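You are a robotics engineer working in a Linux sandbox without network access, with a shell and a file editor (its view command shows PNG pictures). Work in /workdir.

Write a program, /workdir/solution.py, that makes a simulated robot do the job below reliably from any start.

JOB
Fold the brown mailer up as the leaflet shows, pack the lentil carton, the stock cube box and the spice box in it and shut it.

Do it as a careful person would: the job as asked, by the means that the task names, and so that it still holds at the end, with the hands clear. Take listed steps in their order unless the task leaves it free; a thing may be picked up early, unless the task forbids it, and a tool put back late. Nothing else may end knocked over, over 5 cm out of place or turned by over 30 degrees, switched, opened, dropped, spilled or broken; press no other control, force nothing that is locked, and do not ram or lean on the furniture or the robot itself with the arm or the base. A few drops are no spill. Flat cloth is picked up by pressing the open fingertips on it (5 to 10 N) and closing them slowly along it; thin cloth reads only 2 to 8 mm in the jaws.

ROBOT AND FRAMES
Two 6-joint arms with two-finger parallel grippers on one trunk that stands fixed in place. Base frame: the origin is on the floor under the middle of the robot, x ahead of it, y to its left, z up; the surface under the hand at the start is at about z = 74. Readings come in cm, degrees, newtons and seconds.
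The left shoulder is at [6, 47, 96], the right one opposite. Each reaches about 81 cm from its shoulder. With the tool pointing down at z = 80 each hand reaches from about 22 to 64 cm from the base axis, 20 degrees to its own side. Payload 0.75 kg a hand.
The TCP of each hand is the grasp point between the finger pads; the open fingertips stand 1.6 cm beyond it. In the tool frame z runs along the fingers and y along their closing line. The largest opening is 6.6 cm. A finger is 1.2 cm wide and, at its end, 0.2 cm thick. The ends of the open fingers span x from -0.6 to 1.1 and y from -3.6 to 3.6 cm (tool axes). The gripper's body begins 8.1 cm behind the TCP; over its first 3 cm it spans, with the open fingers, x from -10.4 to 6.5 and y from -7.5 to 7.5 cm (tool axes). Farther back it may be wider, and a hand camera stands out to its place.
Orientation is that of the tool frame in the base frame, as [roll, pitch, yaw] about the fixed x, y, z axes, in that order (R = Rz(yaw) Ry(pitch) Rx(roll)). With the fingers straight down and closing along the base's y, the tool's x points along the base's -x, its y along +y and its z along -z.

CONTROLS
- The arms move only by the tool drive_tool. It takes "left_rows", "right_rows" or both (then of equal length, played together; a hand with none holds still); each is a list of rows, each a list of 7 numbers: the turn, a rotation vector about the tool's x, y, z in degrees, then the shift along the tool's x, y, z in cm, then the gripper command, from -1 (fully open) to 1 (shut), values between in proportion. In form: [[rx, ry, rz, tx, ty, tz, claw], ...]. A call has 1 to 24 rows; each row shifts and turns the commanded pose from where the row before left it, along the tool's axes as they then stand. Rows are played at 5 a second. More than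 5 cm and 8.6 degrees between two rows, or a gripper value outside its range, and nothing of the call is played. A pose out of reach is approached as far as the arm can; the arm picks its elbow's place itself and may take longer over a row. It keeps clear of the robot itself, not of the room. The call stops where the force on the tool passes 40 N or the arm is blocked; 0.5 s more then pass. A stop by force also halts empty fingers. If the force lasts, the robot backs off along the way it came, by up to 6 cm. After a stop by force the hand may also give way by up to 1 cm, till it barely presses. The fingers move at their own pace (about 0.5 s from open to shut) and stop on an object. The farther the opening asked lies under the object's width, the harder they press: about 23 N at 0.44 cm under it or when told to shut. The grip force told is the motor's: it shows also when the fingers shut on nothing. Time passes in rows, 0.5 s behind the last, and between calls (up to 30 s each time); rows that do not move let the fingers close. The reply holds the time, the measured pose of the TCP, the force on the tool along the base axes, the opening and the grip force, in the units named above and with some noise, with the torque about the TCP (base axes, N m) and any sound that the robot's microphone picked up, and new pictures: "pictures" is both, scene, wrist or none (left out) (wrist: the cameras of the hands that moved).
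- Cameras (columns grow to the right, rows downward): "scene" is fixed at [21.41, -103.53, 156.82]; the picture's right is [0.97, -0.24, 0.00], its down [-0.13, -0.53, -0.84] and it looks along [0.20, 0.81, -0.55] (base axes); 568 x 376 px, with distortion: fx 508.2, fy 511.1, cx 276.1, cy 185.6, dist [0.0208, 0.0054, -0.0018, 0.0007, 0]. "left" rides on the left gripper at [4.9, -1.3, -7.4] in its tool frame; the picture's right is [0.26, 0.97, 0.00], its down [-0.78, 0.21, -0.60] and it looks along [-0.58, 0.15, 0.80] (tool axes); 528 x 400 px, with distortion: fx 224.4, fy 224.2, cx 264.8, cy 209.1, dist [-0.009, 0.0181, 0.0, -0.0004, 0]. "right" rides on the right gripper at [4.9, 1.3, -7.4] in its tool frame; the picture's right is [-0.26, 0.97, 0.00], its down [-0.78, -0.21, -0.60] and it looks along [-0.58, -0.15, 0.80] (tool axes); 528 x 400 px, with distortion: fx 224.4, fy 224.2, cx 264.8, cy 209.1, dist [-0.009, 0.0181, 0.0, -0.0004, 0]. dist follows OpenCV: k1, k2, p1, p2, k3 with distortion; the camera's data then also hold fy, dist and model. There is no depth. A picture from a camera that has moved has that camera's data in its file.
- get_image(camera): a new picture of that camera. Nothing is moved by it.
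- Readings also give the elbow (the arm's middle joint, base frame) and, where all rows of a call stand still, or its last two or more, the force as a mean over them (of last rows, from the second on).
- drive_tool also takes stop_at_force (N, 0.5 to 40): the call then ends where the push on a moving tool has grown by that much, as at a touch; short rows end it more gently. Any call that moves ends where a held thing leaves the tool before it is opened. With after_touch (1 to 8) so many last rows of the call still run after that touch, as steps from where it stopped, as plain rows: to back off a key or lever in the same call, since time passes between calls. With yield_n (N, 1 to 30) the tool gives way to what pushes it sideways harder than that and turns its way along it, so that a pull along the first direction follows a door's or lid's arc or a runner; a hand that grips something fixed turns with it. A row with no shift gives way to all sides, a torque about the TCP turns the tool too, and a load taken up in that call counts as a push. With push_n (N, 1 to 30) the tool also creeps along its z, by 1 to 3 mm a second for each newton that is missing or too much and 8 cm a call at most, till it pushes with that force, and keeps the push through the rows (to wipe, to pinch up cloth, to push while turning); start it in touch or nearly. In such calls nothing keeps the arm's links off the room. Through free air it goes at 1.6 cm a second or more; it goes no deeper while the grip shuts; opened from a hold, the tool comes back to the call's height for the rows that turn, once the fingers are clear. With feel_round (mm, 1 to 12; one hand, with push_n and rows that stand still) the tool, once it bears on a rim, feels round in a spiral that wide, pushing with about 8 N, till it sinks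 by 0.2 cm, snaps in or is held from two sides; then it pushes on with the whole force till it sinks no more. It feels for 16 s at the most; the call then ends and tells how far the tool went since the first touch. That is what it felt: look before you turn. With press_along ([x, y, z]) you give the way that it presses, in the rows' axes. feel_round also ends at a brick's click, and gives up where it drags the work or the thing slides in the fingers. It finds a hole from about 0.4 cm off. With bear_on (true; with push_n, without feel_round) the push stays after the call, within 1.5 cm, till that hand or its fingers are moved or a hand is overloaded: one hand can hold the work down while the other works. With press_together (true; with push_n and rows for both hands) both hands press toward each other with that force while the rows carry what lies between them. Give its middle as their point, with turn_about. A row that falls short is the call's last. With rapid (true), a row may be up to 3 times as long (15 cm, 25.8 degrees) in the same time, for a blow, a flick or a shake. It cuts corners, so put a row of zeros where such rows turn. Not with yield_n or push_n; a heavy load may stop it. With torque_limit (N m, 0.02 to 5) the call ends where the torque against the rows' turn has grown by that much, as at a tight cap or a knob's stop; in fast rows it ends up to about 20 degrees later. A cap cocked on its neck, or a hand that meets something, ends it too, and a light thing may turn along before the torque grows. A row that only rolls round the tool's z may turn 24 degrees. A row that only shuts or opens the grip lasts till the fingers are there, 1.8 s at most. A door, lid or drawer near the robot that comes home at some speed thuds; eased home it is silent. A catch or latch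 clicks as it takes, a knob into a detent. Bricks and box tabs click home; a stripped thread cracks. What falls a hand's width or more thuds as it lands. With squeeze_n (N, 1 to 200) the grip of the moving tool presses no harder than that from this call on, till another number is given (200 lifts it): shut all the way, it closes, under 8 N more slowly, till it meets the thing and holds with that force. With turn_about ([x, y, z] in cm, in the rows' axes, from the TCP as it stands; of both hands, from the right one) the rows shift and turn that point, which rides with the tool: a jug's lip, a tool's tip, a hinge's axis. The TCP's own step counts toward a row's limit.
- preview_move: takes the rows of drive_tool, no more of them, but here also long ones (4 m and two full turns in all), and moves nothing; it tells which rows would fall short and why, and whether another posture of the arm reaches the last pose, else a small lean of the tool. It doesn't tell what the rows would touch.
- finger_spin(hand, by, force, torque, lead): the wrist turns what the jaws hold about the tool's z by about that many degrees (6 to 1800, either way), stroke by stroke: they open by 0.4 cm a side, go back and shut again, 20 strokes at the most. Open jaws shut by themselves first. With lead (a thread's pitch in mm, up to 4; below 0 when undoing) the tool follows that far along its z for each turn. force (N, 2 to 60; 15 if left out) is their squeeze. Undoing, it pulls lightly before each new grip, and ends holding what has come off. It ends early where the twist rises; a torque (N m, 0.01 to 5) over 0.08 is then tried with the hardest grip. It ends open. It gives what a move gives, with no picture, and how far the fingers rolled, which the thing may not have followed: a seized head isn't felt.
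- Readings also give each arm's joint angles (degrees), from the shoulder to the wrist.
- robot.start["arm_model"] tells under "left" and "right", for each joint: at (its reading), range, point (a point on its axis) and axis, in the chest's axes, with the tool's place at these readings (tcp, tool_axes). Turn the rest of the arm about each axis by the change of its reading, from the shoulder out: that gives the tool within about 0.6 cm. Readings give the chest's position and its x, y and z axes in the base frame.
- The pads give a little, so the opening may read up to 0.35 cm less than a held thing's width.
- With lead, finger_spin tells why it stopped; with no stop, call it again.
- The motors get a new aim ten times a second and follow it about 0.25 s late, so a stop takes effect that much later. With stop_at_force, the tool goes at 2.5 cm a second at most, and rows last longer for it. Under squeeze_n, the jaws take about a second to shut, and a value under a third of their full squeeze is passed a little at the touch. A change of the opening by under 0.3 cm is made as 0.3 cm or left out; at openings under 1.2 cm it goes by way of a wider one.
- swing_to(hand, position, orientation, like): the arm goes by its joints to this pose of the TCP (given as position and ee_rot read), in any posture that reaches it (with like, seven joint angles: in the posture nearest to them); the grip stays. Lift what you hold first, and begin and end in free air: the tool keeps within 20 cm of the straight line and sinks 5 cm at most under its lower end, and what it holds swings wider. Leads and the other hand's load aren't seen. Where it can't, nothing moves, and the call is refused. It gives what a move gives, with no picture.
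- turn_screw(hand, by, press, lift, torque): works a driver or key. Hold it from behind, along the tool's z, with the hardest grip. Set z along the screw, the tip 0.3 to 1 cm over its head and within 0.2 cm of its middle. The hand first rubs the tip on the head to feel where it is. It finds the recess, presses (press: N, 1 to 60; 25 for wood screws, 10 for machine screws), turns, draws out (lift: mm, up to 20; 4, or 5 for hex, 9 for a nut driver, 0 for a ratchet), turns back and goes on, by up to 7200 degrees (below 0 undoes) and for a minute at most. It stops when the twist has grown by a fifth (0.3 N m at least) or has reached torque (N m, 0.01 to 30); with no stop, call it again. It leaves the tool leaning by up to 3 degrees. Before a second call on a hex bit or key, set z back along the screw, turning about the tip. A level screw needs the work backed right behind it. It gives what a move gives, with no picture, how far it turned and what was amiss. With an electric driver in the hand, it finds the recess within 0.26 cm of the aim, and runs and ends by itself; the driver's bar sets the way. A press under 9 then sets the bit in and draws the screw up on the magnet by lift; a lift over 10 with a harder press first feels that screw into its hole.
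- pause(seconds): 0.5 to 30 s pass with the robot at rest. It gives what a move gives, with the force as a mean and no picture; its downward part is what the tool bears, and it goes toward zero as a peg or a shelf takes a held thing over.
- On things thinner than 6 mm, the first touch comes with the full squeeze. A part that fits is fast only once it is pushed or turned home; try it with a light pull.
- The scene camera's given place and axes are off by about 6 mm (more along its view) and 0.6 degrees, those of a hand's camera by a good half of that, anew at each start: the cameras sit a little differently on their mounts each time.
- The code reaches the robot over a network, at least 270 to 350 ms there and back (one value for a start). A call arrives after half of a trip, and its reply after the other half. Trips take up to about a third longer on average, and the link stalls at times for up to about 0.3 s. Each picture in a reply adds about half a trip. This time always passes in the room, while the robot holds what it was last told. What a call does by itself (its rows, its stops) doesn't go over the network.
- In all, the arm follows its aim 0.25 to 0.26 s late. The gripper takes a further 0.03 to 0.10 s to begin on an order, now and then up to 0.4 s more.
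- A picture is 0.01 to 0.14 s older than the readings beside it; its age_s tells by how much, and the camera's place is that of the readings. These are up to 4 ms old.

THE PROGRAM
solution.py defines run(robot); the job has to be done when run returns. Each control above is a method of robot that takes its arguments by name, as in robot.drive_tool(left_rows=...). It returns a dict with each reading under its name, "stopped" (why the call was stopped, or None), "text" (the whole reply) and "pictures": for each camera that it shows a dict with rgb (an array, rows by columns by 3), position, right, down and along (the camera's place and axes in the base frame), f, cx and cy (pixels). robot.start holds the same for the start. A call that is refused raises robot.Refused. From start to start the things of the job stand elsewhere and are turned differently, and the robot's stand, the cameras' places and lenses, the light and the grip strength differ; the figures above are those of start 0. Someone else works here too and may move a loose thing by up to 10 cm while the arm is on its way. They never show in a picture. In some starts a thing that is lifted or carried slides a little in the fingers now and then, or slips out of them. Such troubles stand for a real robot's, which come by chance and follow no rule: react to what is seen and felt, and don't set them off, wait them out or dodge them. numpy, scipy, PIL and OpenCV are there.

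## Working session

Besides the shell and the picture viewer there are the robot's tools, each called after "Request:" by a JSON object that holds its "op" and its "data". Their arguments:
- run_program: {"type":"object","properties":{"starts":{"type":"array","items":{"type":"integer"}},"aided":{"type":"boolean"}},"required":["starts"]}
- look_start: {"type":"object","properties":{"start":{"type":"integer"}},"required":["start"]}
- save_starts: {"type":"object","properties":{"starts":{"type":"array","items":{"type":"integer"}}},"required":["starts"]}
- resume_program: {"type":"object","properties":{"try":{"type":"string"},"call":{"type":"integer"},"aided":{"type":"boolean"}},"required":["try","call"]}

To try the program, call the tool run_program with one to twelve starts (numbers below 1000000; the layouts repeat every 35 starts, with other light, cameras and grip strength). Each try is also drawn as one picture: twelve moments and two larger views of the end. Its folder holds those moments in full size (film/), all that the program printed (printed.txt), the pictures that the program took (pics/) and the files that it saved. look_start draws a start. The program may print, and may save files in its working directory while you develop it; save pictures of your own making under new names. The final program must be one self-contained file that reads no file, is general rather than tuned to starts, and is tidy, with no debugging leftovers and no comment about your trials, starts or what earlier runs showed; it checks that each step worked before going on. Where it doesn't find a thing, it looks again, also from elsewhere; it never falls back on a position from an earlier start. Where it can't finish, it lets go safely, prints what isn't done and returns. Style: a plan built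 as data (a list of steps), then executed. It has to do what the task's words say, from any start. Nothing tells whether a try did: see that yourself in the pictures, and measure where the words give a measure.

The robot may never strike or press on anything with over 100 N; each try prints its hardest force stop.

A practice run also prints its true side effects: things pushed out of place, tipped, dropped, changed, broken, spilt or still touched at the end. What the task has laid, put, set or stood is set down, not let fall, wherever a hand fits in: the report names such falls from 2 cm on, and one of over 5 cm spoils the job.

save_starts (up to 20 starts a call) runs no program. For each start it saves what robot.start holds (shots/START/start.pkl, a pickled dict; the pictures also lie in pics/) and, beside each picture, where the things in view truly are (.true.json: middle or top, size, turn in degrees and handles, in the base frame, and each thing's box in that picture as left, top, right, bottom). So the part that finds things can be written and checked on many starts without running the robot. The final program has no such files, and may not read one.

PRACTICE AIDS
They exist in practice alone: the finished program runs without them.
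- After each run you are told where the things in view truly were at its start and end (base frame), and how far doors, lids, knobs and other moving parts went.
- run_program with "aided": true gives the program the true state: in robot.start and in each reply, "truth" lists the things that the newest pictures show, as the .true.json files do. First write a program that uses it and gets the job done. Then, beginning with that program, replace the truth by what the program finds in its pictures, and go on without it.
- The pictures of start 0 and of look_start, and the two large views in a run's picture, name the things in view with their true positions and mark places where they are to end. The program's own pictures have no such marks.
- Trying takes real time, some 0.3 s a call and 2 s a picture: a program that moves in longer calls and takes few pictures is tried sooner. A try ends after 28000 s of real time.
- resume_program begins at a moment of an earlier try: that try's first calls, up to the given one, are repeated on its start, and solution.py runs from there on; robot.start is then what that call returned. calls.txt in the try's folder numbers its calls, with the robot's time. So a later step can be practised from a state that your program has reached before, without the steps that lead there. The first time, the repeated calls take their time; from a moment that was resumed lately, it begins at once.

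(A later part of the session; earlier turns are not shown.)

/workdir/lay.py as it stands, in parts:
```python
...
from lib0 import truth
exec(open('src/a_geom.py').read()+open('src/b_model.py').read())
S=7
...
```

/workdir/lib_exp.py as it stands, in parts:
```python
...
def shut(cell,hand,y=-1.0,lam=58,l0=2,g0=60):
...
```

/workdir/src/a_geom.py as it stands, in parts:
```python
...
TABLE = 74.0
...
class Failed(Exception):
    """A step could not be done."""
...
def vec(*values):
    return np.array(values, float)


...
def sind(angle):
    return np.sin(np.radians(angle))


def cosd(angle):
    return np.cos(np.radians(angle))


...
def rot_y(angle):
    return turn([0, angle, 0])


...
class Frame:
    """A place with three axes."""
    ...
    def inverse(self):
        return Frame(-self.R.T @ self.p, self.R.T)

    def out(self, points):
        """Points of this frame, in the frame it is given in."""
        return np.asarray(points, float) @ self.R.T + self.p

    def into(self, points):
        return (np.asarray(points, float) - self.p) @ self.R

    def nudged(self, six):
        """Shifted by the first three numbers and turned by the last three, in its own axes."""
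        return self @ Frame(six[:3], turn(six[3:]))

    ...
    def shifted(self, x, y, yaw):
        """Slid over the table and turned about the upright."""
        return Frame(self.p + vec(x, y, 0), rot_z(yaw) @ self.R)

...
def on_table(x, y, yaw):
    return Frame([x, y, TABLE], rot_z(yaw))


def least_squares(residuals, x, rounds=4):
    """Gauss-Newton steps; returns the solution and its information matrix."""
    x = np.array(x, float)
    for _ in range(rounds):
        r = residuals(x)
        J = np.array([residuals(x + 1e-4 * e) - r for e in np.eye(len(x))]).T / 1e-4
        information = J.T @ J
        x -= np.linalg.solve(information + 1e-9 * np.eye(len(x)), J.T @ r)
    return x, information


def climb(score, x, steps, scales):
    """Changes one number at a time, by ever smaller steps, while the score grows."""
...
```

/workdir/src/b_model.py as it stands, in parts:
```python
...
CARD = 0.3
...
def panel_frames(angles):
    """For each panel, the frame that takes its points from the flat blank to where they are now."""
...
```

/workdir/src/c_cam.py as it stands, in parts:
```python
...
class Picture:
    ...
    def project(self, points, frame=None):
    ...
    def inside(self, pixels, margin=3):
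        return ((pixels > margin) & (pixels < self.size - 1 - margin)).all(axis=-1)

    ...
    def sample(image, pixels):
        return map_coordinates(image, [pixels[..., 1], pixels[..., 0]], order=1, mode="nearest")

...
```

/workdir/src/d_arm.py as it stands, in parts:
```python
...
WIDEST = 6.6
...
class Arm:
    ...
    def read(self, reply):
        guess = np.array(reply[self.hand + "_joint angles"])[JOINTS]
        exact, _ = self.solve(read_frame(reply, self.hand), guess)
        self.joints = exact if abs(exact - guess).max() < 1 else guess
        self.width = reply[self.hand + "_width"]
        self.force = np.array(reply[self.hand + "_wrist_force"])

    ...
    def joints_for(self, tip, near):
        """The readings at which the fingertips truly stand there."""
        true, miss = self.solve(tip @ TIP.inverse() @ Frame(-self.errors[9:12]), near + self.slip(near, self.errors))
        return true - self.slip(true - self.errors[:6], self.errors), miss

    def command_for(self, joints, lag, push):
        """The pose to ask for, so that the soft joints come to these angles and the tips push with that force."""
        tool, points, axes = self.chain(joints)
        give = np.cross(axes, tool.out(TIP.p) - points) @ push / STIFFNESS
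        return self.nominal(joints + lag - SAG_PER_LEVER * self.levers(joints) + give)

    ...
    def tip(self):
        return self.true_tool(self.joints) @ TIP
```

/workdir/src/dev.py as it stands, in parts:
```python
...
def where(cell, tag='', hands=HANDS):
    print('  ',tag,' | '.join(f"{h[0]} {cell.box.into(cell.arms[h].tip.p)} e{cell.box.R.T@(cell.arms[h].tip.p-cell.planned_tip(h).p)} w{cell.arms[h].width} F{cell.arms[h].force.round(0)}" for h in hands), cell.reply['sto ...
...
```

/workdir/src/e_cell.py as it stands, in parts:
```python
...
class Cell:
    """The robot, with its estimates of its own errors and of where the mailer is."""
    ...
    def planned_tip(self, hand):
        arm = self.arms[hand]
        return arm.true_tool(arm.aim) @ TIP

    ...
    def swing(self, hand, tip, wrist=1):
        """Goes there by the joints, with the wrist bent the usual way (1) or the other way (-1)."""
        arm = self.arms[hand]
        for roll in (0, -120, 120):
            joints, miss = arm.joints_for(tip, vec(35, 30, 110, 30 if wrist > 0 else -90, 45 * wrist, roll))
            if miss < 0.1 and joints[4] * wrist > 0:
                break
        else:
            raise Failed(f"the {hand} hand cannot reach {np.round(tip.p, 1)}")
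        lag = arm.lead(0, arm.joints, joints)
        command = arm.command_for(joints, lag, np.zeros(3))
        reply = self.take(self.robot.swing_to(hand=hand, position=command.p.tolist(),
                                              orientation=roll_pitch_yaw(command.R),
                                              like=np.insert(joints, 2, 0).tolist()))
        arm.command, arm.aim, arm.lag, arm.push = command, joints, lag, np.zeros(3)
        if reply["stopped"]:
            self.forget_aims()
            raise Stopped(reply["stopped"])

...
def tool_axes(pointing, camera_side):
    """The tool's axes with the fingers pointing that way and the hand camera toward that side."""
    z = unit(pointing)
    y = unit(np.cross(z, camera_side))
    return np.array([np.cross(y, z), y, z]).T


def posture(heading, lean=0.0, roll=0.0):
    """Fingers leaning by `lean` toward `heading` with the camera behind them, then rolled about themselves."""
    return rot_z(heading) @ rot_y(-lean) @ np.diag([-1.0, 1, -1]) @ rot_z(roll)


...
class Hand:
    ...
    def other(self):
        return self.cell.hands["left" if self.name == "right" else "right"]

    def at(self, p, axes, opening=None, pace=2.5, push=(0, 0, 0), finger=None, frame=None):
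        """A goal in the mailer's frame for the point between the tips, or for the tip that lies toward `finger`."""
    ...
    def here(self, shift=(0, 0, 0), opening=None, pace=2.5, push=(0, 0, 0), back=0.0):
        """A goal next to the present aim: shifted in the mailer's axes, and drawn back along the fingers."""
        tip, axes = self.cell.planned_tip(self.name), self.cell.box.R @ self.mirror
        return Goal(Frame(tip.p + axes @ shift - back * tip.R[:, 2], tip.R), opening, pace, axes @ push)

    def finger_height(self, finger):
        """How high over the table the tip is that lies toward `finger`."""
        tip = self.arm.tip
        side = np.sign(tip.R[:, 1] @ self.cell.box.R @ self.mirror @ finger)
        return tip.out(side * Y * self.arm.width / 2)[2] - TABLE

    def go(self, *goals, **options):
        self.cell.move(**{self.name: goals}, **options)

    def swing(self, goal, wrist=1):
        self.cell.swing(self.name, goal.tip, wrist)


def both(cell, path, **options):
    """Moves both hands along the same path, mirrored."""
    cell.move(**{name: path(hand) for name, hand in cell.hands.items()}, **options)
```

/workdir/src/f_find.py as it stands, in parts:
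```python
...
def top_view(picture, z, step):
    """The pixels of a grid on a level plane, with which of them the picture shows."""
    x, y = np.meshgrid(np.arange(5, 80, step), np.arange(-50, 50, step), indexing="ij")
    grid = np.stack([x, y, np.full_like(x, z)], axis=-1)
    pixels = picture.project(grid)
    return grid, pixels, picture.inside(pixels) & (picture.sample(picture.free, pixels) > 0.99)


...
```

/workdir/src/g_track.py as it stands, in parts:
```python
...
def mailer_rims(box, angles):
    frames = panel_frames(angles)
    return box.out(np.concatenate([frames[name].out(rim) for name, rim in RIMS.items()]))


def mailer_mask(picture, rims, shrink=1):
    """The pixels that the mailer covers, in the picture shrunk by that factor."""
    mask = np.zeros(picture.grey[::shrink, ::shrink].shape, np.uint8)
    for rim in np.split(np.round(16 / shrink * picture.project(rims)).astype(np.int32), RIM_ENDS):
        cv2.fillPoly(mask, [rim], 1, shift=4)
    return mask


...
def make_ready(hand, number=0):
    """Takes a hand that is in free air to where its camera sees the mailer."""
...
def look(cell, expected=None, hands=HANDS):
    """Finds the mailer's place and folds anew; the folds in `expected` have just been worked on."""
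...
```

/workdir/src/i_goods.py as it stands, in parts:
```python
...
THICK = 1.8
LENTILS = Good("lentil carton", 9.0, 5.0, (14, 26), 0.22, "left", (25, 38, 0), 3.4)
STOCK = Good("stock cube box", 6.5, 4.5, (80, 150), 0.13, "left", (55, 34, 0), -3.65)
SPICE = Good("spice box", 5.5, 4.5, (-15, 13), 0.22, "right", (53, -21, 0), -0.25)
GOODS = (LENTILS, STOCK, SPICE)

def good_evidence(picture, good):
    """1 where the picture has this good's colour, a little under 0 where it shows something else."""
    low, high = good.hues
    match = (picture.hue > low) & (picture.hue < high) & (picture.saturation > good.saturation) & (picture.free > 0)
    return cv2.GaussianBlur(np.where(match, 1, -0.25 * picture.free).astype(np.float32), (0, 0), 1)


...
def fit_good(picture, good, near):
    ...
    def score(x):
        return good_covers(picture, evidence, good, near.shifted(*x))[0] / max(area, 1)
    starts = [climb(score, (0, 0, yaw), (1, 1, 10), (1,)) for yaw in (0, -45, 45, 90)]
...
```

```bash
cd /workdir && python3 - <<'E'
p='src/i_goods.py'; s=open(p).read()
a=s.index('def good_evidence')
s=s[:a]+'''def good_evidence(cell, picture, good):
    """1 where the picture has this good's colour, a little under 0 where it shows something else.

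    In glare orange pales to the hue of card, so clear of the mailer that hue counts as well.
    """
    low, high = good.hues
    tinted = (picture.hue > low) & (picture.saturation > good.saturation) & (picture.free > 0)
    mailer = cv2.dilate(mailer_mask(picture, mailer_rims(cell.box, cell.angles)), np.ones((15, 15), np.uint8))
    pale = tinted & (picture.hue < high + 8) & (picture.rgb[..., 0] > 225) & (mailer == 0)
    evidence = np.where(tinted & (picture.hue < high) | pale, 1, -0.25 * picture.free)
    return cv2.GaussianBlur(evidence.astype(np.float32), (0, 0), 1)


def fit_good(cell, picture, good, near):
    """The good's place close to this one, and the share of its outline that has its colour."""
    evidence = good_evidence(cell, picture, good)
    corners = [(x * good.length / 2, y * good.width / 2, z) for x in (-1, 1) for y in (-1, 1) for z in (0, THICK)]

    def outline(x):
        return cv2.convexHull(np.round(16 * picture.project(near.shifted(*x).out(corners))).astype(np.int32))

    def score(x):
        mask = cv2.fillConvexPoly(np.zeros(evidence.shape, np.uint8), outline(x), 1, shift=4)
        return cv2.mean(evidence, mask)[0] * cv2.countNonZero(mask) / area

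    area = max(1, cv2.contourArea(outline((0, 0, 0))) / 256)
    starts = [climb(score, (0, 0, yaw), (1, 1, 10), (1,)) for yaw in (0, -45, 45, 90)]
    x, share = climb(score, max(starts, key=lambda start: start[1])[0], (1, 1, 8), (0.5, 0.25, 0.12, 0.06))
    place = near.shifted(*x)
    return place.shifted(0, 0, -180 * np.round(place.yaw / 180)), share


def search_good(cell, picture, good):
    """The best match for the good anywhere on the free part of the table."""
    grid, pixels, shown = top_view(picture, TABLE + THICK / 2, 0.5)
    evidence = picture.sample(good_evidence(cell, picture, good), pixels) * shown
    match = cv2.blur(evidence, (9, 9)) - 0.7 * cv2.blur(evidence, (29, 29))
    x, y = grid[..., 0], grid[..., 1]
    match[(x < 20) | (x > 68) | (y > 45) | (y < np.where(x < 48, -27, -40))] = -1
    return fit_good(cell, picture, good, on_table(*grid[np.unravel_index(match.argmax(), match.shape)][:2], 0))


SEARCH_POSES = [((38, -26, 22), (0, 0, 0)), ((28, -33, 22), (0, -15, 0)), ((28, -16, 22), (30, -5, 0))]


def find_good(cell, good):
    """Looks for the good with the scene camera, and then with its hand's camera from several places."""
    hand = cell.hands[good.hand]
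    for pose in (None, *SEARCH_POSES):
        if pose:
            hand.swing(hand.at(*pose, frame=on_table(0, 0, 0)))
        place, share = search_good(cell, cell.picture(hand.name if pose else "scene"), good)
        if share > 0.35:
            cell.goods[good] = place
            return place
    raise Failed(f"the {good.name} is not to be seen")


# ---------------------------------------------------------------- moving the goods

GRIP = 14
PACKING = (0, 15, 180)
OVER_WALLS = 9.0


def hover(hand, axes, place, back, x=0.0, opening=None):
    """The goal for taking a good that lies there, drawn back along the fingers."""
    return hand.at(vec(x, 0, 0.65) - back * posture(*axes)[:, 2], axes, opening, frame=place)


def take_good(cell, good, axes, low=0.0):
    """Comes down on the good, watching that it stays where it is, and grips it across its width."""
    hand, place = cell.hands[good.hand], cell.goods[good]
    hand.swing(hover(hand, axes, place, 12))
    for back in (7, 2.5):
        hand.go(hover(hand, axes, place, back, opening=WIDEST), settle=0.2)
        seen, share = fit_good(cell, cell.picture(hand.name), good, place)
        if share < 0.3 or np.linalg.norm(seen.p - place.p) > (3 if back > 3 else 1.5):
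            raise Failed(f"the {good.name} is no longer where it was")
        place = cell.goods[good] = seen
    opening = min(WIDEST, good.width + 1.3)
    hand.go(hover(hand, axes, place, 2, opening=opening), settle=0.15)
    hand.go(hover(hand, axes, place.nudged([0, 0, low, 0, 0, 0]), 0)._replace(pace=0.7), settle=0.15)
    hand.go(hand.here(opening=0), squeeze_n=GRIP)
    if abs(hand.arm.width - good.width + 0.1) > 0.45:
        raise Failed(f"the {good.name} is not between the fingers")


def put_good(cell, good, axes, place, low=0.0, opening=1.2):
    """Lowers the good till it rests there, lets go and lifts the fingers clear of it."""
    hand = cell.hands[good.hand]

    def over(height, **more):
        return hand.at((0, 0, 0.65 + low + height), axes, frame=place, **more)
    hand.go(over(2.3, pace=1.5), settle=0.12, carrying=True)
    hand.go(over(0.5, pace=0.6), over(-0.1, pace=0.3), carrying=True)
    hand.go(hand.here(opening=min(WIDEST, good.width + opening)), squeeze_n=200)
    cell.goods[good] = place
    hand.go(over(2.5, pace=1), over(OVER_WALLS))


def set_aside(cell, good):
    """Moves the good out of the room that the folding takes."""
    hand, aside = cell.hands[good.hand], on_table(*good.aside)
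    place = find_good(cell, good)
    if near(place, aside, 2.0, 15):
        return
    for axes in [(heading, lean, 0) for heading in (0, 180) for lean in (10, 20, 30, 40)]:
        if all(hand.arm.reaches(hover(hand, axes, spot.shifted(1.5, 0, 0), 0).tip) for spot in (place, aside)):
            break
    else:
        raise Failed(f"the {good.name} is out of reach")
    take_good(cell, good, axes)
    hand.go(hand.here(2.8 * Z, pace=1), hand.at((0, 0, 3.4), axes, frame=aside), carrying=True)
    put_good(cell, good, axes, aside)


def is_aside(cell, good):
    make_ready(cell.hands[good.hand])
    return near(find_good(cell, good), on_table(*good.aside), 2.5, 20)


def slot(cell, y):
    return cell.box @ Frame((0.4, y, CARD))


def look_inside(cell, hand, goods):
    """Where these goods lie in the mailer's frame, as the hand's camera sees them from above."""
    hand.go(hand.at((-1.5, 0, 11), PACKING, WIDEST))
    picture, places = cell.picture(hand.name), []
    for good in goods:
        place, share = fit_good(cell, picture, good, cell.goods[good])
        if share < 0.25:
            raise Failed(f"the {good.name} is not in its place in the mailer")
        cell.goods[good] = place
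        places.append(cell.box.inverse() @ place)
    return places


def enter(hand, **more):
    """The way in over the mailer's side, clear of the lid."""
    return [hand.at((-1, y, OVER_WALLS + 0.6), PACKING, **more) for y in (-24, -10)]


def leave(hand):
    hand.go(*reversed(enter(hand)), hand.at((-5, -24, 15), PACKING))


def pack(cell, good):
    """Lays the good on the mailer's floor; the last one goes into the gap between the others."""
    hand, y, low = cell.hands[good.hand], good.slot, 0.0
    if good is SPICE:
        left, right = (cell.box.into(cell.goods[other].p)[1] for other in (LENTILS, STOCK))
        y, low = (left - LENTILS.width / 2 + right + STOCK.width / 2) / 2, 0.35
    find_good(cell, good)
    take_good(cell, good, PACKING, low)
    outside, beside = enter(hand)
    hand.go(hand.here(2.8 * Z, pace=1), outside, beside, hand.at((-0.6, 0, OVER_WALLS), PACKING, frame=slot(cell, y)),
            carrying=True)
    put_good(cell, good, PACKING, slot(cell, y), low, 0.5 if good is SPICE else 0.9)
    look_inside(cell, hand, [good])
    leave(hand)


def make_gap(cell):
    """Opens the fingers between the two goods in the mailer, which slides them toward its sides."""
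    hand = cell.hands["right"]
    hand.swing(hand.at((-5, -24, 15), PACKING))
    hand.go(*enter(hand))
    left, right = look_inside(cell, hand, (LENTILS, STOCK))
    middle = (left.p[1] - LENTILS.width / 2 + right.p[1] + STOCK.width / 2) / 2
    hand.go(hand.at((0.4, middle, 7), PACKING, 0), hand.at((0.4, middle, 3), PACKING), settle=0.15)
    hand.go(hand.at((0.4, middle, 0.8), PACKING, pace=0.7))
    hand.go(*[hand.at((0.4, middle + share * (SPICE.slot - middle), 0.8), PACKING, share * 4.6)
              for share in np.linspace(0.2, 1, 9)])
    hand.go(hand.here(opening=3.6), hand.here(OVER_WALLS * Z))
    cell.goods.update({LENTILS: slot(cell, 5.1), STOCK: slot(cell, -5.35)})
    look_inside(cell, hand, (LENTILS, STOCK))
    leave(hand)


def has_gap(cell):
    left, right = (cell.box.inverse() @ cell.goods[good] for good in (LENTILS, STOCK))
    return left.p[1] - right.p[1] - (LENTILS.width + STOCK.width) / 2 > SPICE.width + 0.7


def is_packed(cell, good):
    """Whether the good lies on the floor, clear of where the wings and the flap come down."""
    corners = [(x * good.length / 2, y * good.width / 2, 0) for x in (-1, 1) for y in (-1, 1)]
    return (abs(cell.box.into(cell.goods[good].out(corners))[:, :2] - (0.4, 0)) < (5.6, 8.2)).all()
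'''
open(p,'w').write(s)
p='src/d_arm.py'; s=open(p).read()
s=s.replace('''    def command_for(''','''    def posture_for(self, tip, wrist=1):
        """Readings for that pose with the wrist bent the usual way (1) or the other way (-1), if there are any."""
        for roll in (0, -120, 120):
            joints, miss = self.joints_for(tip, vec(35, 30, 110, 30 if wrist > 0 else -90, 45 * wrist, roll))
            if miss < 0.1 and joints[4] * wrist > 0:
                return joints
        return None

    def reaches(self, tip):
        joints = self.posture_for(tip)
        return joints is not None and np.minimum(joints - self.limits[:, 0], self.limits[:, 1] - joints).min() > 4

    def command_for(''')
open(p,'w').write(s)
p='src/e_cell.py'; s=open(p).read()
a=s.index("        for roll in (0, -120, 120):"); b=s.index("        lag = arm.lead(0, arm.joints, joints)")
s=s[:a]+'''        joints = arm.posture_for(tip, wrist)
        if joints is None:
            raise Failed(f"the {hand} hand cannot reach {np.round(tip.p, 1)}")
'''+s[b:]
s=s.replace('''"""Goes there by the joints, with the wrist bent the usual way (1) or the other way (-1)."""''','''"""Goes there by the joints, which also tells exactly what pose the arm is commanded to."""''')
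open(p,'w').write(s)
p='src/a_geom.py'; s=open(p).read()
s=s.replace('''def least_squares(''','''def near(a, b, distance, angle):
    gap = a.inverse() @ b
    return np.hypot(*gap.p[:2]) < distance and abs(gap.yaw) < angle


def least_squares(''')
open(p,'w').write(s)
p='src/i_goods.py'; s=open(p).read()
s=s.replace("def fit_good(cell, picture, good, near):","def fit_good(cell, picture, good, guess):").replace("near.shifted(*x)","guess.shifted(*x)")
open(p,'w').write(s)
E
cat > src/j_fold.py <<'E'


# ---------------------------------------------------------------- folding
#
# Folded card springs back by about two fifths, so each crease is bent well past the angle it is to keep.

def on_panel(name, point, **angles):
    """Where a point of the right half of the flat blank is, with the creases bent so."""
    return panel_frames({key.replace("_", " "): angle for key, angle in angles.items()})[name].out(point)


def press_floor(hand, spot, axes, opening, force):
    """Holds the mailer down with the fingertips on its floor."""
    hand.go(hand.at((spot[0], -12, 10), axes, opening), hand.at((*spot, 8), axes), hand.at((*spot, 1.1), axes),
            settle=0.15)
    hand.go(hand.at((*spot, 0.45), axes, pace=0.3), hand.at((*spot, 0.45), axes, push=-force * Z))


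def lift_off(hand, *then):
    hand.go(hand.here(), hand.here(1.5 * Z), *then)


def leave_floor(hand):
    lift_off(hand, hand.here(8 * Z), hand.here((0, -14, 12)))


def over_rim(hand, z, **more):
    """A goal for the shut fingers over the hand's own side wall."""
    return hand.at((-3, -8.8, z), (90, 37, 0), 0, **more)


def press_rim(hand, force):
    """The way onto the rim of the side wall, ending with that push."""
    return [over_rim(hand, 9), over_rim(hand, 7.2), over_rim(hand, 5.9, pace=0.3), over_rim(hand, 5.9, push=-force * Z)]


def leave_rim(hand):
    return [hand.here(), hand.here(1.5 * Z, pace=0.5), hand.here((-2, -10, 7))]


def drag_blank(cell, place, x, opening):
    """Slides the blank there under the fingertips of both hands."""
    start, target = cell.box, on_table(*place)

    def path(*heights, frame=start, **more):
        return lambda hand: [hand.at((x, -12, z), (90, 20, 0), opening, frame=frame, **more) for z in heights]
    both(cell, path(7, 4, 1), settle=0.15)
    both(cell, path(0.45, pace=0.3))
    both(cell, lambda hand: path(*[0.45] * 4)(hand) + path(*[0.45] * 3, frame=target, pace=0.8)(hand), push_n=3)
    cell.box = target
    both(cell, path(4, 11, frame=target))


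def lift_edge(cell, name, x, y, rock):
    """Presses the card with one fingertip, hooks its edge with the other and rocks back, to bend the edge up."""
    hand, span = cell.hands[name], 6.2

    def outer(inward, z, lean, **more):
        return hand.at((x, y + inward, z), (90, lean, 90), span, finger=-Y, **more)

    def inner(inward, z, lean, opening=span, **more):
        return hand.at((x, y + inward + span, z), (90, lean, 90), span, finger=Y, **more)._replace(opening=opening)

    hand.swing(outer(-0.9, 12, 2))
    hand.go(outer(-0.9, 6, 2), outer(-0.9, 1, 1), inner(-0.9, 0.9, 0), settle=0.15)
    hand.go(inner(-0.9, 0.3, 0, pace=0.3), inner(-0.9, 0.3, 0, push=-9 * Z))
    card = hand.finger_height(Y)
    hand.go(inner(-0.9, card + 0.2, 0, pace=0.3), outer(-0.9, card - 0.1, 5, pace=0.3),
            outer(-0.9, card - 0.3, 5, push=-9 * Z))
    table = hand.finger_height(-Y)
    tilt = np.clip(np.degrees((card - table) / span) + 0.4, 0.5, 5)
    z, press = card + 0.08, 2 * Y - 24 * Z
    hand.go(outer(-0.9, table + 0.05, tilt + 1.5, push=-Z), outer(0.2, table + 0.05, tilt + 1.5, pace=0.25, push=-Z),
            inner(0.2, z, tilt, pace=0.2, push=-Z), inner(0.2, z, tilt, push=-24 * Z), inner(0.2, z, tilt, push=press))
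    hand.go(inner(0.2, z, tilt, 0, push=press), squeeze_n=7.5)
    if hand.arm.width > span - 0.7:
        hand.go(inner(0.2, z, -4, 0, pace=2, push=press), inner(0.2, z + 0.1, -rock, 0, pace=2, push=press - 3 * Z))
    opening = min(WIDEST, hand.arm.width + 0.6)
    hand.go(hand.here(opening=opening), hand.here(0.5 * Z, opening, 0.5), squeeze_n=200)
    hand.go(hand.here((0, -0.6, 1.5), WIDEST, 0.5), inner(-0.5, 7, 0, WIDEST), inner(-0.5, 12, 0, WIDEST))


def raise_wall(cell, name, wall, skew, hold):
    """Takes a wall by its lifted ear and swings it over, while the other hand holds the floor down."""
    hand, s, top = cell.hands[name], 1 if wall == "back" else -1, 158
    ear = f"right {wall} ear"

    def grip(angle):
        slant = np.interp(angle, (10, 60), (skew, 28))
        bend = np.interp(angle, (0, 10, 85, 100, 160), (50, 50, 0, -3, -42))
        held = Frame((s * 8.9, -10.4, CARD / 2), tool_axes((-s * sind(slant), cosd(slant), 0), (-s, 0, 0)))
        return panel_frames({wall: angle, ear: bend})[ear] @ held

    def swung(angle, peak=0, opening=0, pace=1.2):
        bending = max(0, angle - max(0, 0.55 * (max(angle, peak) - 12))) / 7.2
        inward = np.interp(angle, (0, 20, 70, 90, 120, 160), (0, 4, 6, 10, 12, 4))
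        push = bending * vec(-s * sind(angle), 0, cosd(angle)) - inward * vec(s * cosd(angle), 0, sind(angle))
        return hand.at(grip(angle).p, grip(angle).R, opening, pace, push)

    def under(y, z, opening=4, pace=2.5):
        return hand.at((s * 8.9, y, z), grip(0).R, opening, pace, finger=-Z)

    press_floor(hand.other, *hold, 22)
    hand.go(hand.at((0, -26, 16), (60, 0, 0)))
    hand.swing(hand.at((s * 6, -21, 14), grip(0).R), wrist=-1)
    hand.go(under(-16.6, 6), under(-16.6, 1.5), under(-16, 0.8, pace=0.4), settle=0.15)
    hand.go(under(-11, 0.8, pace=0.7), under(-10.8, 0.9, 3, 0.1), under(-10.6, 0.9, 2, 0.1), under(-10.4, 0.9, 1, 0.1),
            swung(0, opening=1, pace=0.3), settle=0.2)
    hand.go(swung(0), squeeze_n=200)
    if hand.arm.width < 0.08:
        raise Failed(f"the {wall} ear is not between the fingers")
    hand.go(*map(swung, np.linspace(9, 98, 10)), carrying=True)
    lift_off(hand.other, hand.other.at((-2 - s, -7, 7), (80, 25, 0)), hand.other.at((-4, -24, 11), (90, 15, 0)))
    hand.go(*map(swung, np.linspace(104, top, 10)), carrying=True)
    hand.go(*[swung(angle, top, pace=1.5) for angle in np.linspace(top, 85, 8)[1:]], swung(85)._replace(push=0 * Z))
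    hand.go(hand.here(opening=3))
    hand.go(hand.here(back=9), hand.here((0, -4, 4), back=9))


def fold_ears(cell, name):
    """Sweeps this side's ears in with the shut fingers."""
    hand, top = cell.hands[name], 166
    press_floor(hand.other, (-1.5, -4), (90, 20, 0), 3.6, 14)
    for wall, s, headings in (("back", 1, (100, 88, 72, 64)), ("front", -1, (85, 90, 102, 114))):
        ear, first = f"right {wall} ear", cell.angles.get(f"{name} {wall} ear", 0)

        def behind(angle, gap=0.3, out=4.0, pace=2.5):
            spot = panel_frames({wall: cell.angles[wall], ear: angle})[ear].out((s * 8.5, -9.5 - out, -gap))
            return hand.at(spot, (np.interp(angle, (0, 90, 140, 170), headings), 54, 0), 0, pace)
        if first < 70:
            start = behind(first - 5, 1.6, 7) if first < 40 else behind(first, 3)
            hand.go(hand.at((0, -21, 12), (90, 45, 0), 0), start._replace(tip=Frame(6 * Z) @ start.tip), start,
                    behind(first - 5, 1.3), *[behind(angle, pace=1) for angle in np.linspace(first - 5, top, 9)],
                    *[behind(angle, pace=1.5) for angle in np.linspace(top, 60, 5)[1:]],
                    behind(55, 1.5), hand.at((s * 3, -17, 9), (90, 45, 0)))
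    hand.go(hand.at((0, -21, 12), (90, 45, 0)))
    leave_floor(hand.other)


def square_walls(cell):
    """Pushes the front and back walls upright, where the ears' friction on the floor keeps them."""
    hand = cell.hands["left"]
    press_floor(hand.other, (-1.8, -4.5), (90, 18, -90), 0, 16)
    axes = (75, 45, 0)
    hand.go(hand.at((-9, -16, 12), axes, 0), hand.at((-10, -8, 8), axes), hand.at((-9, -7.5, 4.5), axes),
            hand.at((-5.9, -7.5, 4.5), axes, pace=0.5), hand.at((-8, -7.5, 4.5), axes, pace=0.3),
            hand.at((-9, -16, 10), axes))
    axes = (100, 50, 0)
    hand.go(hand.at((12, -19, 11), axes), hand.at((12, -11.5, 11), axes), hand.at((5.6, -11.5, 11), axes, pace=0.5),
            hand.at((9.5, -11.5, 11), axes, pace=0.3), hand.at((10, -19, 11), axes), hand.at((-1, -22, 13), (90, 45, 0)))
    leave_floor(hand.other)


def roll_side(cell, name):
    """Lifts the side, rolls it over the ears and presses its tabs into the floor."""
    hand, holder, x = cell.hands[name], cell.hands[name].other, -3.3
    rim_stands = cell.angles.get(holder.name + " outer", 0) > 80

    def scoop(y, z, pace=2.5):
        return hand.at((0, y, z), (90, 55, 90), 5, pace, finger=-Z)

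    def raised(outer, inner):
        return scoop(*on_panel("right inner", (0, -19.92, -0.1), right_outer=outer, right_top=inner,
                               right_inner=inner)[1:], pace=1)

    def lead(y, z, opening, pace=2.5, lean=55, push=(0, 0, 0)):
        axes = rot_y(-np.interp(lean, (28, 48), (13, 0))) @ posture(90, lean, 90)
        return hand.at((x, y, z), axes, opening, pace, push, finger=Y)

    def astride(y, z, lean=0):
        return lead(y, z, (y + 10) / cosd(lean), 1, lean)

    if rim_stands:
        holder.go(*press_rim(holder, 20))
    else:
        press_floor(holder, (-1.8, -4.5), (90, 18, -90), 0, 16)
    hand.swing(hand.at((-1, -22, 14), (90, 45, 90)))
    hand.go(scoop(-23.5, 7), scoop(-23.5, 1.8), scoop(-23, 0.75, 0.4), settle=0.15)
    hand.go(scoop(-20, 0.75, 0.6), raised(10, 12), raised(22, 12), raised(40, 12), raised(64, 16), raised(40, 11),
            scoop(-22, 5.5), scoop(-23, 7))
    hand.go(lead(-23, 6.5, 0), lead(-19, 6, 0), lead(-14.5, 7, 0, 1), lead(-11.5, 7.6, 0, 0.8), lead(-10.6, 7.8, 1.5, 0.8))
    hand.go(lead(-9.4, 7.9, 2.5, 0.5), lead(-8.4, 7.6, 3, 0.5), lead(-7.9, 6.6, 3.7, 0.4),
            lead(-7.9, 5.6, 3.7, 0.3, push=-8 * Z))
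    hand.go(*[astride(*spot) for spot in ((-7.9, 5.6, 55), (-7.5, 5.2, 48), (-7, 4.8, 40), (-6.5, 4.4, 30),
                                          (-6, 3.9, 20), (-5.7, 3.3, 10), (-5.6, 2.7))])
    hand.go(*[astride(*spot) for spot in ((-5.8, 2.1), (-6.1, 1.5), (-6.5, 1.1), (-6.9, 1), (-7.3, 1), (-7.7, 1.2),
                                          (-8.1, 1.4), (-8.5, 1.7), (-8.9, 2))])
    hand.go(hand.here(opening=0), squeeze_n=12)
    hand.go(hand.here(-0.7 * Z, 0, 0.15, -15 * Z))
    hand.go(hand.here())
    hand.go(hand.here(opening=1.5), squeeze_n=200)
    hand.go(hand.here(6.5 * Z), hand.at((-3.5, -16, 10), (90, 35, 90)), hand.at((-3.5, -18, 13), (90, 35, 0)))
    if rim_stands:
        holder.go(*leave_rim(holder))
    else:
        leave_floor(holder)


def seat_sides(cell):
    both(cell, lambda hand: press_rim(hand, 22))
    both(cell, leave_rim)


def slide_box(cell, place):
    """Slides the open box there with the fingertips on its rims."""
    both(cell, lambda hand: press_rim(hand, 4))
    cell.box = on_table(*place)
    both(cell, lambda hand: [over_rim(hand, 5.8, pace=0.8, push=-4 * Z)])
    both(cell, leave_rim)


def bend_flap(cell):
    """Takes the tuck flap by its faces and creases it toward the inside."""
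    hand, top = cell.hands["right"], 116
    held = Frame((26.18, -4.6, CARD / 2), tool_axes((-cosd(63), sind(63), 0), (sind(63), cosd(63), 0)))

    def bent(lid, flap, opening=0, back=0, **more):
        pose = panel_frames({"back": 90, "lid": lid, "flap": flap})["flap"] @ held @ Frame(-back * Z)
        return hand.at(pose.p, pose.R, opening, **more)

    lid, flap = cell.angles["back"] + cell.angles.get("lid", 0) - 90, cell.angles.get("flap", 0)
    hand.other.go(*press_rim(hand.other, 12))
    hand.swing(bent(lid, flap, back=8))
    hand.go(bent(lid, flap, 5, back=8), bent(lid, flap, 5))
    hand.go(bent(lid, flap))
    if hand.arm.width < 0.08:
        raise Failed("the flap is not between the fingers")
    hand.go(*[bent(min(angle / 3, 3), angle, pace=1.5, push=1.2 * X) for angle in np.linspace(flap, top, 9)[1:]],
            *[bent(2, angle, pace=1.5) for angle in np.linspace(top, 62, 5)[1:]])
    hand.go(bent(2, 62, 3))
    hand.go(bent(2, 62, 3, back=6), hand.here((-3, -8, 0), back=6))
    hand.other.go(*leave_rim(hand.other))


def fold_wing(cell, name):
    """Sweeps a wing of the lid in, while the other hand holds the box down by the goods in it."""
    hand, holder, top = cell.hands[name], cell.hands[name].other, 166
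    lid = cell.angles["back"] + cell.angles["lid"] - 90

    def behind(angle, gap=0.3, out=3.4, load=1.0, pace=2.5):
        force = load * 11 / out
        wing = panel_frames({"back": 90, "lid": lid + 1.83 * force * cosd(angle), "right wing": angle})["right wing"]
        axes = (np.interp(angle, (0, 90, 140, 170), (105, 88, 72, 62)), 54, 0)
        return hand.at(wing.out((16.1, -8.72 - out, -gap)), axes, 0, pace, force * wing.R[:, 2])

    way = [holder.at((-7, -14, 13), (30, 25, 180), 0), holder.at((-4, -2, 9), PACKING), holder.at((-0.5, -1.2, 4), PACKING)]
    holder.swing(way[0])
    holder.go(*way, holder.at((-0.3, -1.2, 2.8), PACKING), settle=0.15)
    holder.go(holder.at((-0.3, -1.2, 2.25), PACKING, pace=0.3), holder.at((-0.3, -1.2, 2.25), PACKING, push=-14 * Z))
    first = cell.angles.get(name + " wing", 0)
    hand.swing(hand.at((2, -22, 15), (100, 54, 0)))
    hand.go(hand.at((4, -21, 13), (100, 54, 0), 0), behind(first, 2.2, 7.4 if first < 45 else 3.4, 0),
            behind(first, 2, load=0), behind(first, load=0, pace=1),
            *[behind(angle, pace=1) for angle in np.linspace(first + 12, top, 10)],
            *[behind(angle, load=max(0, (angle - 95) / (top - 95)), pace=1.5) for angle in np.linspace(top, 80, 5)[1:]],
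            behind(70, 1.5, load=0), hand.at((0, -18, 12), (90, 45, 0)), hand.at((-3, -22, 14), (90, 30, 0)))
    lift_off(holder, *reversed(way), holder.at((-8, -19, 15), (30, 25, 180)))


def shut_lid(cell):
    """Pinches the flap toward the lid, brings the lid down with the flap inside the front wall and presses it home."""
    hand, y, lean = cell.hands["right"], -1.0, 58
    lid, rest = cell.angles["back"] + cell.angles["lid"] - 90, cell.angles["flap"]

    def pinch(lid, flap, on_flap=3.0, on_lid=3.0, gap=0.0, off=0.0, push=(0, 0), pace=2.5):
        frames = panel_frames({"back": 90, "lid": lid, "flap": flap})
        a = frames["flap"].out((23.18 + on_flap, y, -CARD / 2 - off))
        b = frames["lid"].out((23.18 - on_lid, y, -CARD / 2 - gap))
        axes = rot_y(-np.degrees(np.arctan2(b[2] - a[2], b[0] - a[0]))) @ posture(90, lean, 180)
        return hand.at((a + b) / 2 + 0.5 * axes[:, 0], axes, min(WIDEST, np.linalg.norm(b - a)), pace,
                       frames["lid"].R @ (-push[0], 0, push[1]))

    def bend(flap, on_lid, gap):
        force = 0.072 * max(0, flap - rest)
        return pinch(lid + force * (11.48 * cosd(flap) + 4.3) / 1.8, flap, 4.3, on_lid, gap,
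                     push=(force * sind(flap), force * cosd(flap)), pace=0.7)

    def on_lid(angle, opening, tilt, gap=0.15, pace=0.5, push=(0, 0, 0)):
        axes = rot_y(-tilt) @ posture(90, lean, 180)
        return hand.at(on_panel("lid", (20.18, y, -gap), back=90, lid=angle) + 0.5 * axes[:, 0], axes, opening, pace, push,
                       finger=X)

    hand.swing(hand.at((3, -12, 24), (90, lean, 180)))
    start = pinch(lid, rest, 4.3, 0, 1.2, 1)
    hand.go(start._replace(tip=Frame(3 * Z) @ start.tip), start)
    hand.go(bend(rest, 0.3, 1.2), bend(75, 1, 1.3), bend(88, 1.8, 1.3), bend(100, 2.4, 1), bend(114, 3, 0.4))
    hand.go(*[pinch(angle, 114, push=(3, 1.2), pace=1) for angle in (lid + 8, 20, 28) if angle > lid],
            *[pinch(angle, 114, push=(force, 1.5), pace=0.8) for angle, force in ((36, 2.5), (44, 2), (52, 1.5), (58, 1.5))],
            *[pinch(angle, flap, push=(1.5, 1.8), pace=0.5) for angle, flap in ((63, 114), (68, 113), (72, 111))])
    hand.go(on_lid(74, 4.4, 36), on_lid(77, 5, 32), on_lid(80, 5.6, 28), on_lid(87, 6, 22), on_lid(90, 6, 22, push=-4 * Z))
    hand.go(on_lid(90, 6, 22, 1, 0.4), on_lid(90, 6, 22, 6, 2.5), hand.at((-3, -16, 17), (90, lean, 180)))
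E
cat > src/k_plan.py <<'E'


# ---------------------------------------------------------------- the plan

class Step(NamedTuple):
    """What to do, and how to tell that it worked."""
    words: str
    action: Callable
    arguments: tuple
    check: Callable
    tries: int = 3


def folded(**ranges):
    """A check that these creases stand at angles within (least, usual, most)."""
    ranges = {name.replace("_", " "): angles for name, angles in ranges.items()}

    def check(cell):
        look(cell, {name: usual for name, (_, usual, _) in ranges.items()})
        return all(least <= cell.angles[name] <= most for name, (least, _, most) in ranges.items())
    return check


def placed(place, distance=1.3, angle=3):
    def check(cell):
        look(cell)
        return near(cell.box, on_table(*place), distance, angle)
    return check


def goods_steps(words, action, check, goods):
    return [Step(words.format(good.name), action, (good,), lambda cell, good=good: check(cell, good), 4) for good in goods]


FIRST_PLACE, SECOND_PLACE, PACKING_PLACE = (33.8, 1.5, 14), (42, 8, 2), (38.5, 1, 0)
LIFTED, STANDING, TURNED_IN, SQUARE = (10, 16, 40), (65, 79, 100), (65, 90, 120), (82, 90, 98)

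PLAN = [
    Step("find the blank", survey, (), folded()),
    *goods_steps("set the {} aside", set_aside, is_aside, GOODS),
    Step("slide the blank between the hands", drag_blank, (FIRST_PLACE, 0, WIDEST), placed(FIRST_PLACE), 5),
    Step("lift the right side's edge", lift_edge, ("right", 0, -21.97, 42), folded(right_inner=LIFTED), 5),
    Step("lift the right front ear", lift_edge, ("right", -8.6, -15.03, 40), folded(right_front_ear=LIFTED), 5),
    Step("lift the left side's edge", lift_edge, ("left", 0, -21.97, 42), folded(left_inner=LIFTED), 5),
    Step("lift the left back ear", lift_edge, ("left", 8.6, -15.03, 37), folded(left_back_ear=LIFTED), 5),
    Step("raise the back wall", raise_wall, ("left", "back", 28, ((-3, 0), (70, 35, 0), 5)),
         folded(back=STANDING, lid=(-15, 0, 15), left_back_ear=(-40, 0, 40), right_back_ear=(-40, -10, 40))),
    Step("slide the blank outward", drag_blank, (SECOND_PLACE, -2.5, 5), placed(SECOND_PLACE), 5),
    Step("raise the front wall", raise_wall, ("right", "front", 5, ((-1.2, -1), (82, 20, 0), 3.6)),
         folded(front=STANDING, left_front_ear=(-40, -5, 40), right_front_ear=(-40, 0, 40))),
    Step("fold the right ears in", fold_ears, ("right",), folded(right_front_ear=TURNED_IN, right_back_ear=TURNED_IN)),
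    Step("fold the left ears in", fold_ears, ("left",), folded(left_front_ear=TURNED_IN, left_back_ear=TURNED_IN)),
    Step("push the walls upright", square_walls, (), folded(front=SQUARE, back=SQUARE)),
    Step("roll the left side in", roll_side, ("left",), folded(left_outer=SQUARE, left_top=(50, 88, 120), left_inner=(60, 92, 130))),
    Step("roll the right side in", roll_side, ("right",), folded(right_outer=SQUARE, right_top=(50, 88, 120), right_inner=(60, 92, 130))),
    Step("press the sides home", seat_sides, (), folded(left_outer=SQUARE, right_outer=SQUARE)),
    Step("slide the box between the hands", slide_box, (PACKING_PLACE,), placed(PACKING_PLACE), 4),
    *goods_steps("pack the {}", pack, is_packed, (LENTILS, STOCK)),
    Step("make room between them", make_gap, (), has_gap),
    *goods_steps("pack the {}", pack, is_packed, (SPICE,)),
    Step("crease the tuck flap", bend_flap, (), folded(flap=(48, 60, 80), lid=(-15, 1, 20))),
    Step("fold the left wing in", fold_wing, ("left",), folded(left_wing=(86, 94, 110))),
    Step("fold the right wing in", fold_wing, ("right",), folded(right_wing=(86, 94, 110))),
    Step("shut the lid", shut_lid, (), folded(lid=(85, 90, 96), flap=(75, 90, 105))),
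]


def back_off(cell):
    """Lets go of the card and draws both hands back into free air."""
    for hand in cell.hands.values():
        for path in (lambda: [hand.here(opening=min(WIDEST, hand.arm.width + 1.2))],
                     lambda: [hand.here(0.5 * Z, pace=0.5), hand.here(0.5 * Z, back=7)],
                     lambda: [hand.here((0, -4, max(0, TABLE + 13 - cell.planned_tip(hand.name).p[2])))]):
            try:
                hand.go(*path(), squeeze_n=200)
            except (Failed, cell.robot.Refused):
                continue


def carry_out(cell, step):
    """Does a step till its check passes; returns what was amiss if it never does."""
    trouble = None
    for _ in range(step.tries):
        try:
            step.action(cell, *step.arguments)
        except (Failed, cell.robot.Refused) as error:
            trouble = str(error)
            back_off(cell)
        try:
            if step.check(cell):
                return None
            trouble = trouble or "it does not look right"
        except (Failed, cell.robot.Refused) as error:
            trouble = str(error)
    return trouble


def run(robot):
    cell = Cell(robot)
    for number, step in enumerate(PLAN):
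        trouble = carry_out(cell, step)
        if trouble:
            print(f"Could not {step.words}: {trouble}.")
            print("Not done: " + "; ".join(left.words for left in PLAN[number:]) + ".")
            return
    print("The mailer is folded, packed and shut.")
E
```

```text
(no output)
```

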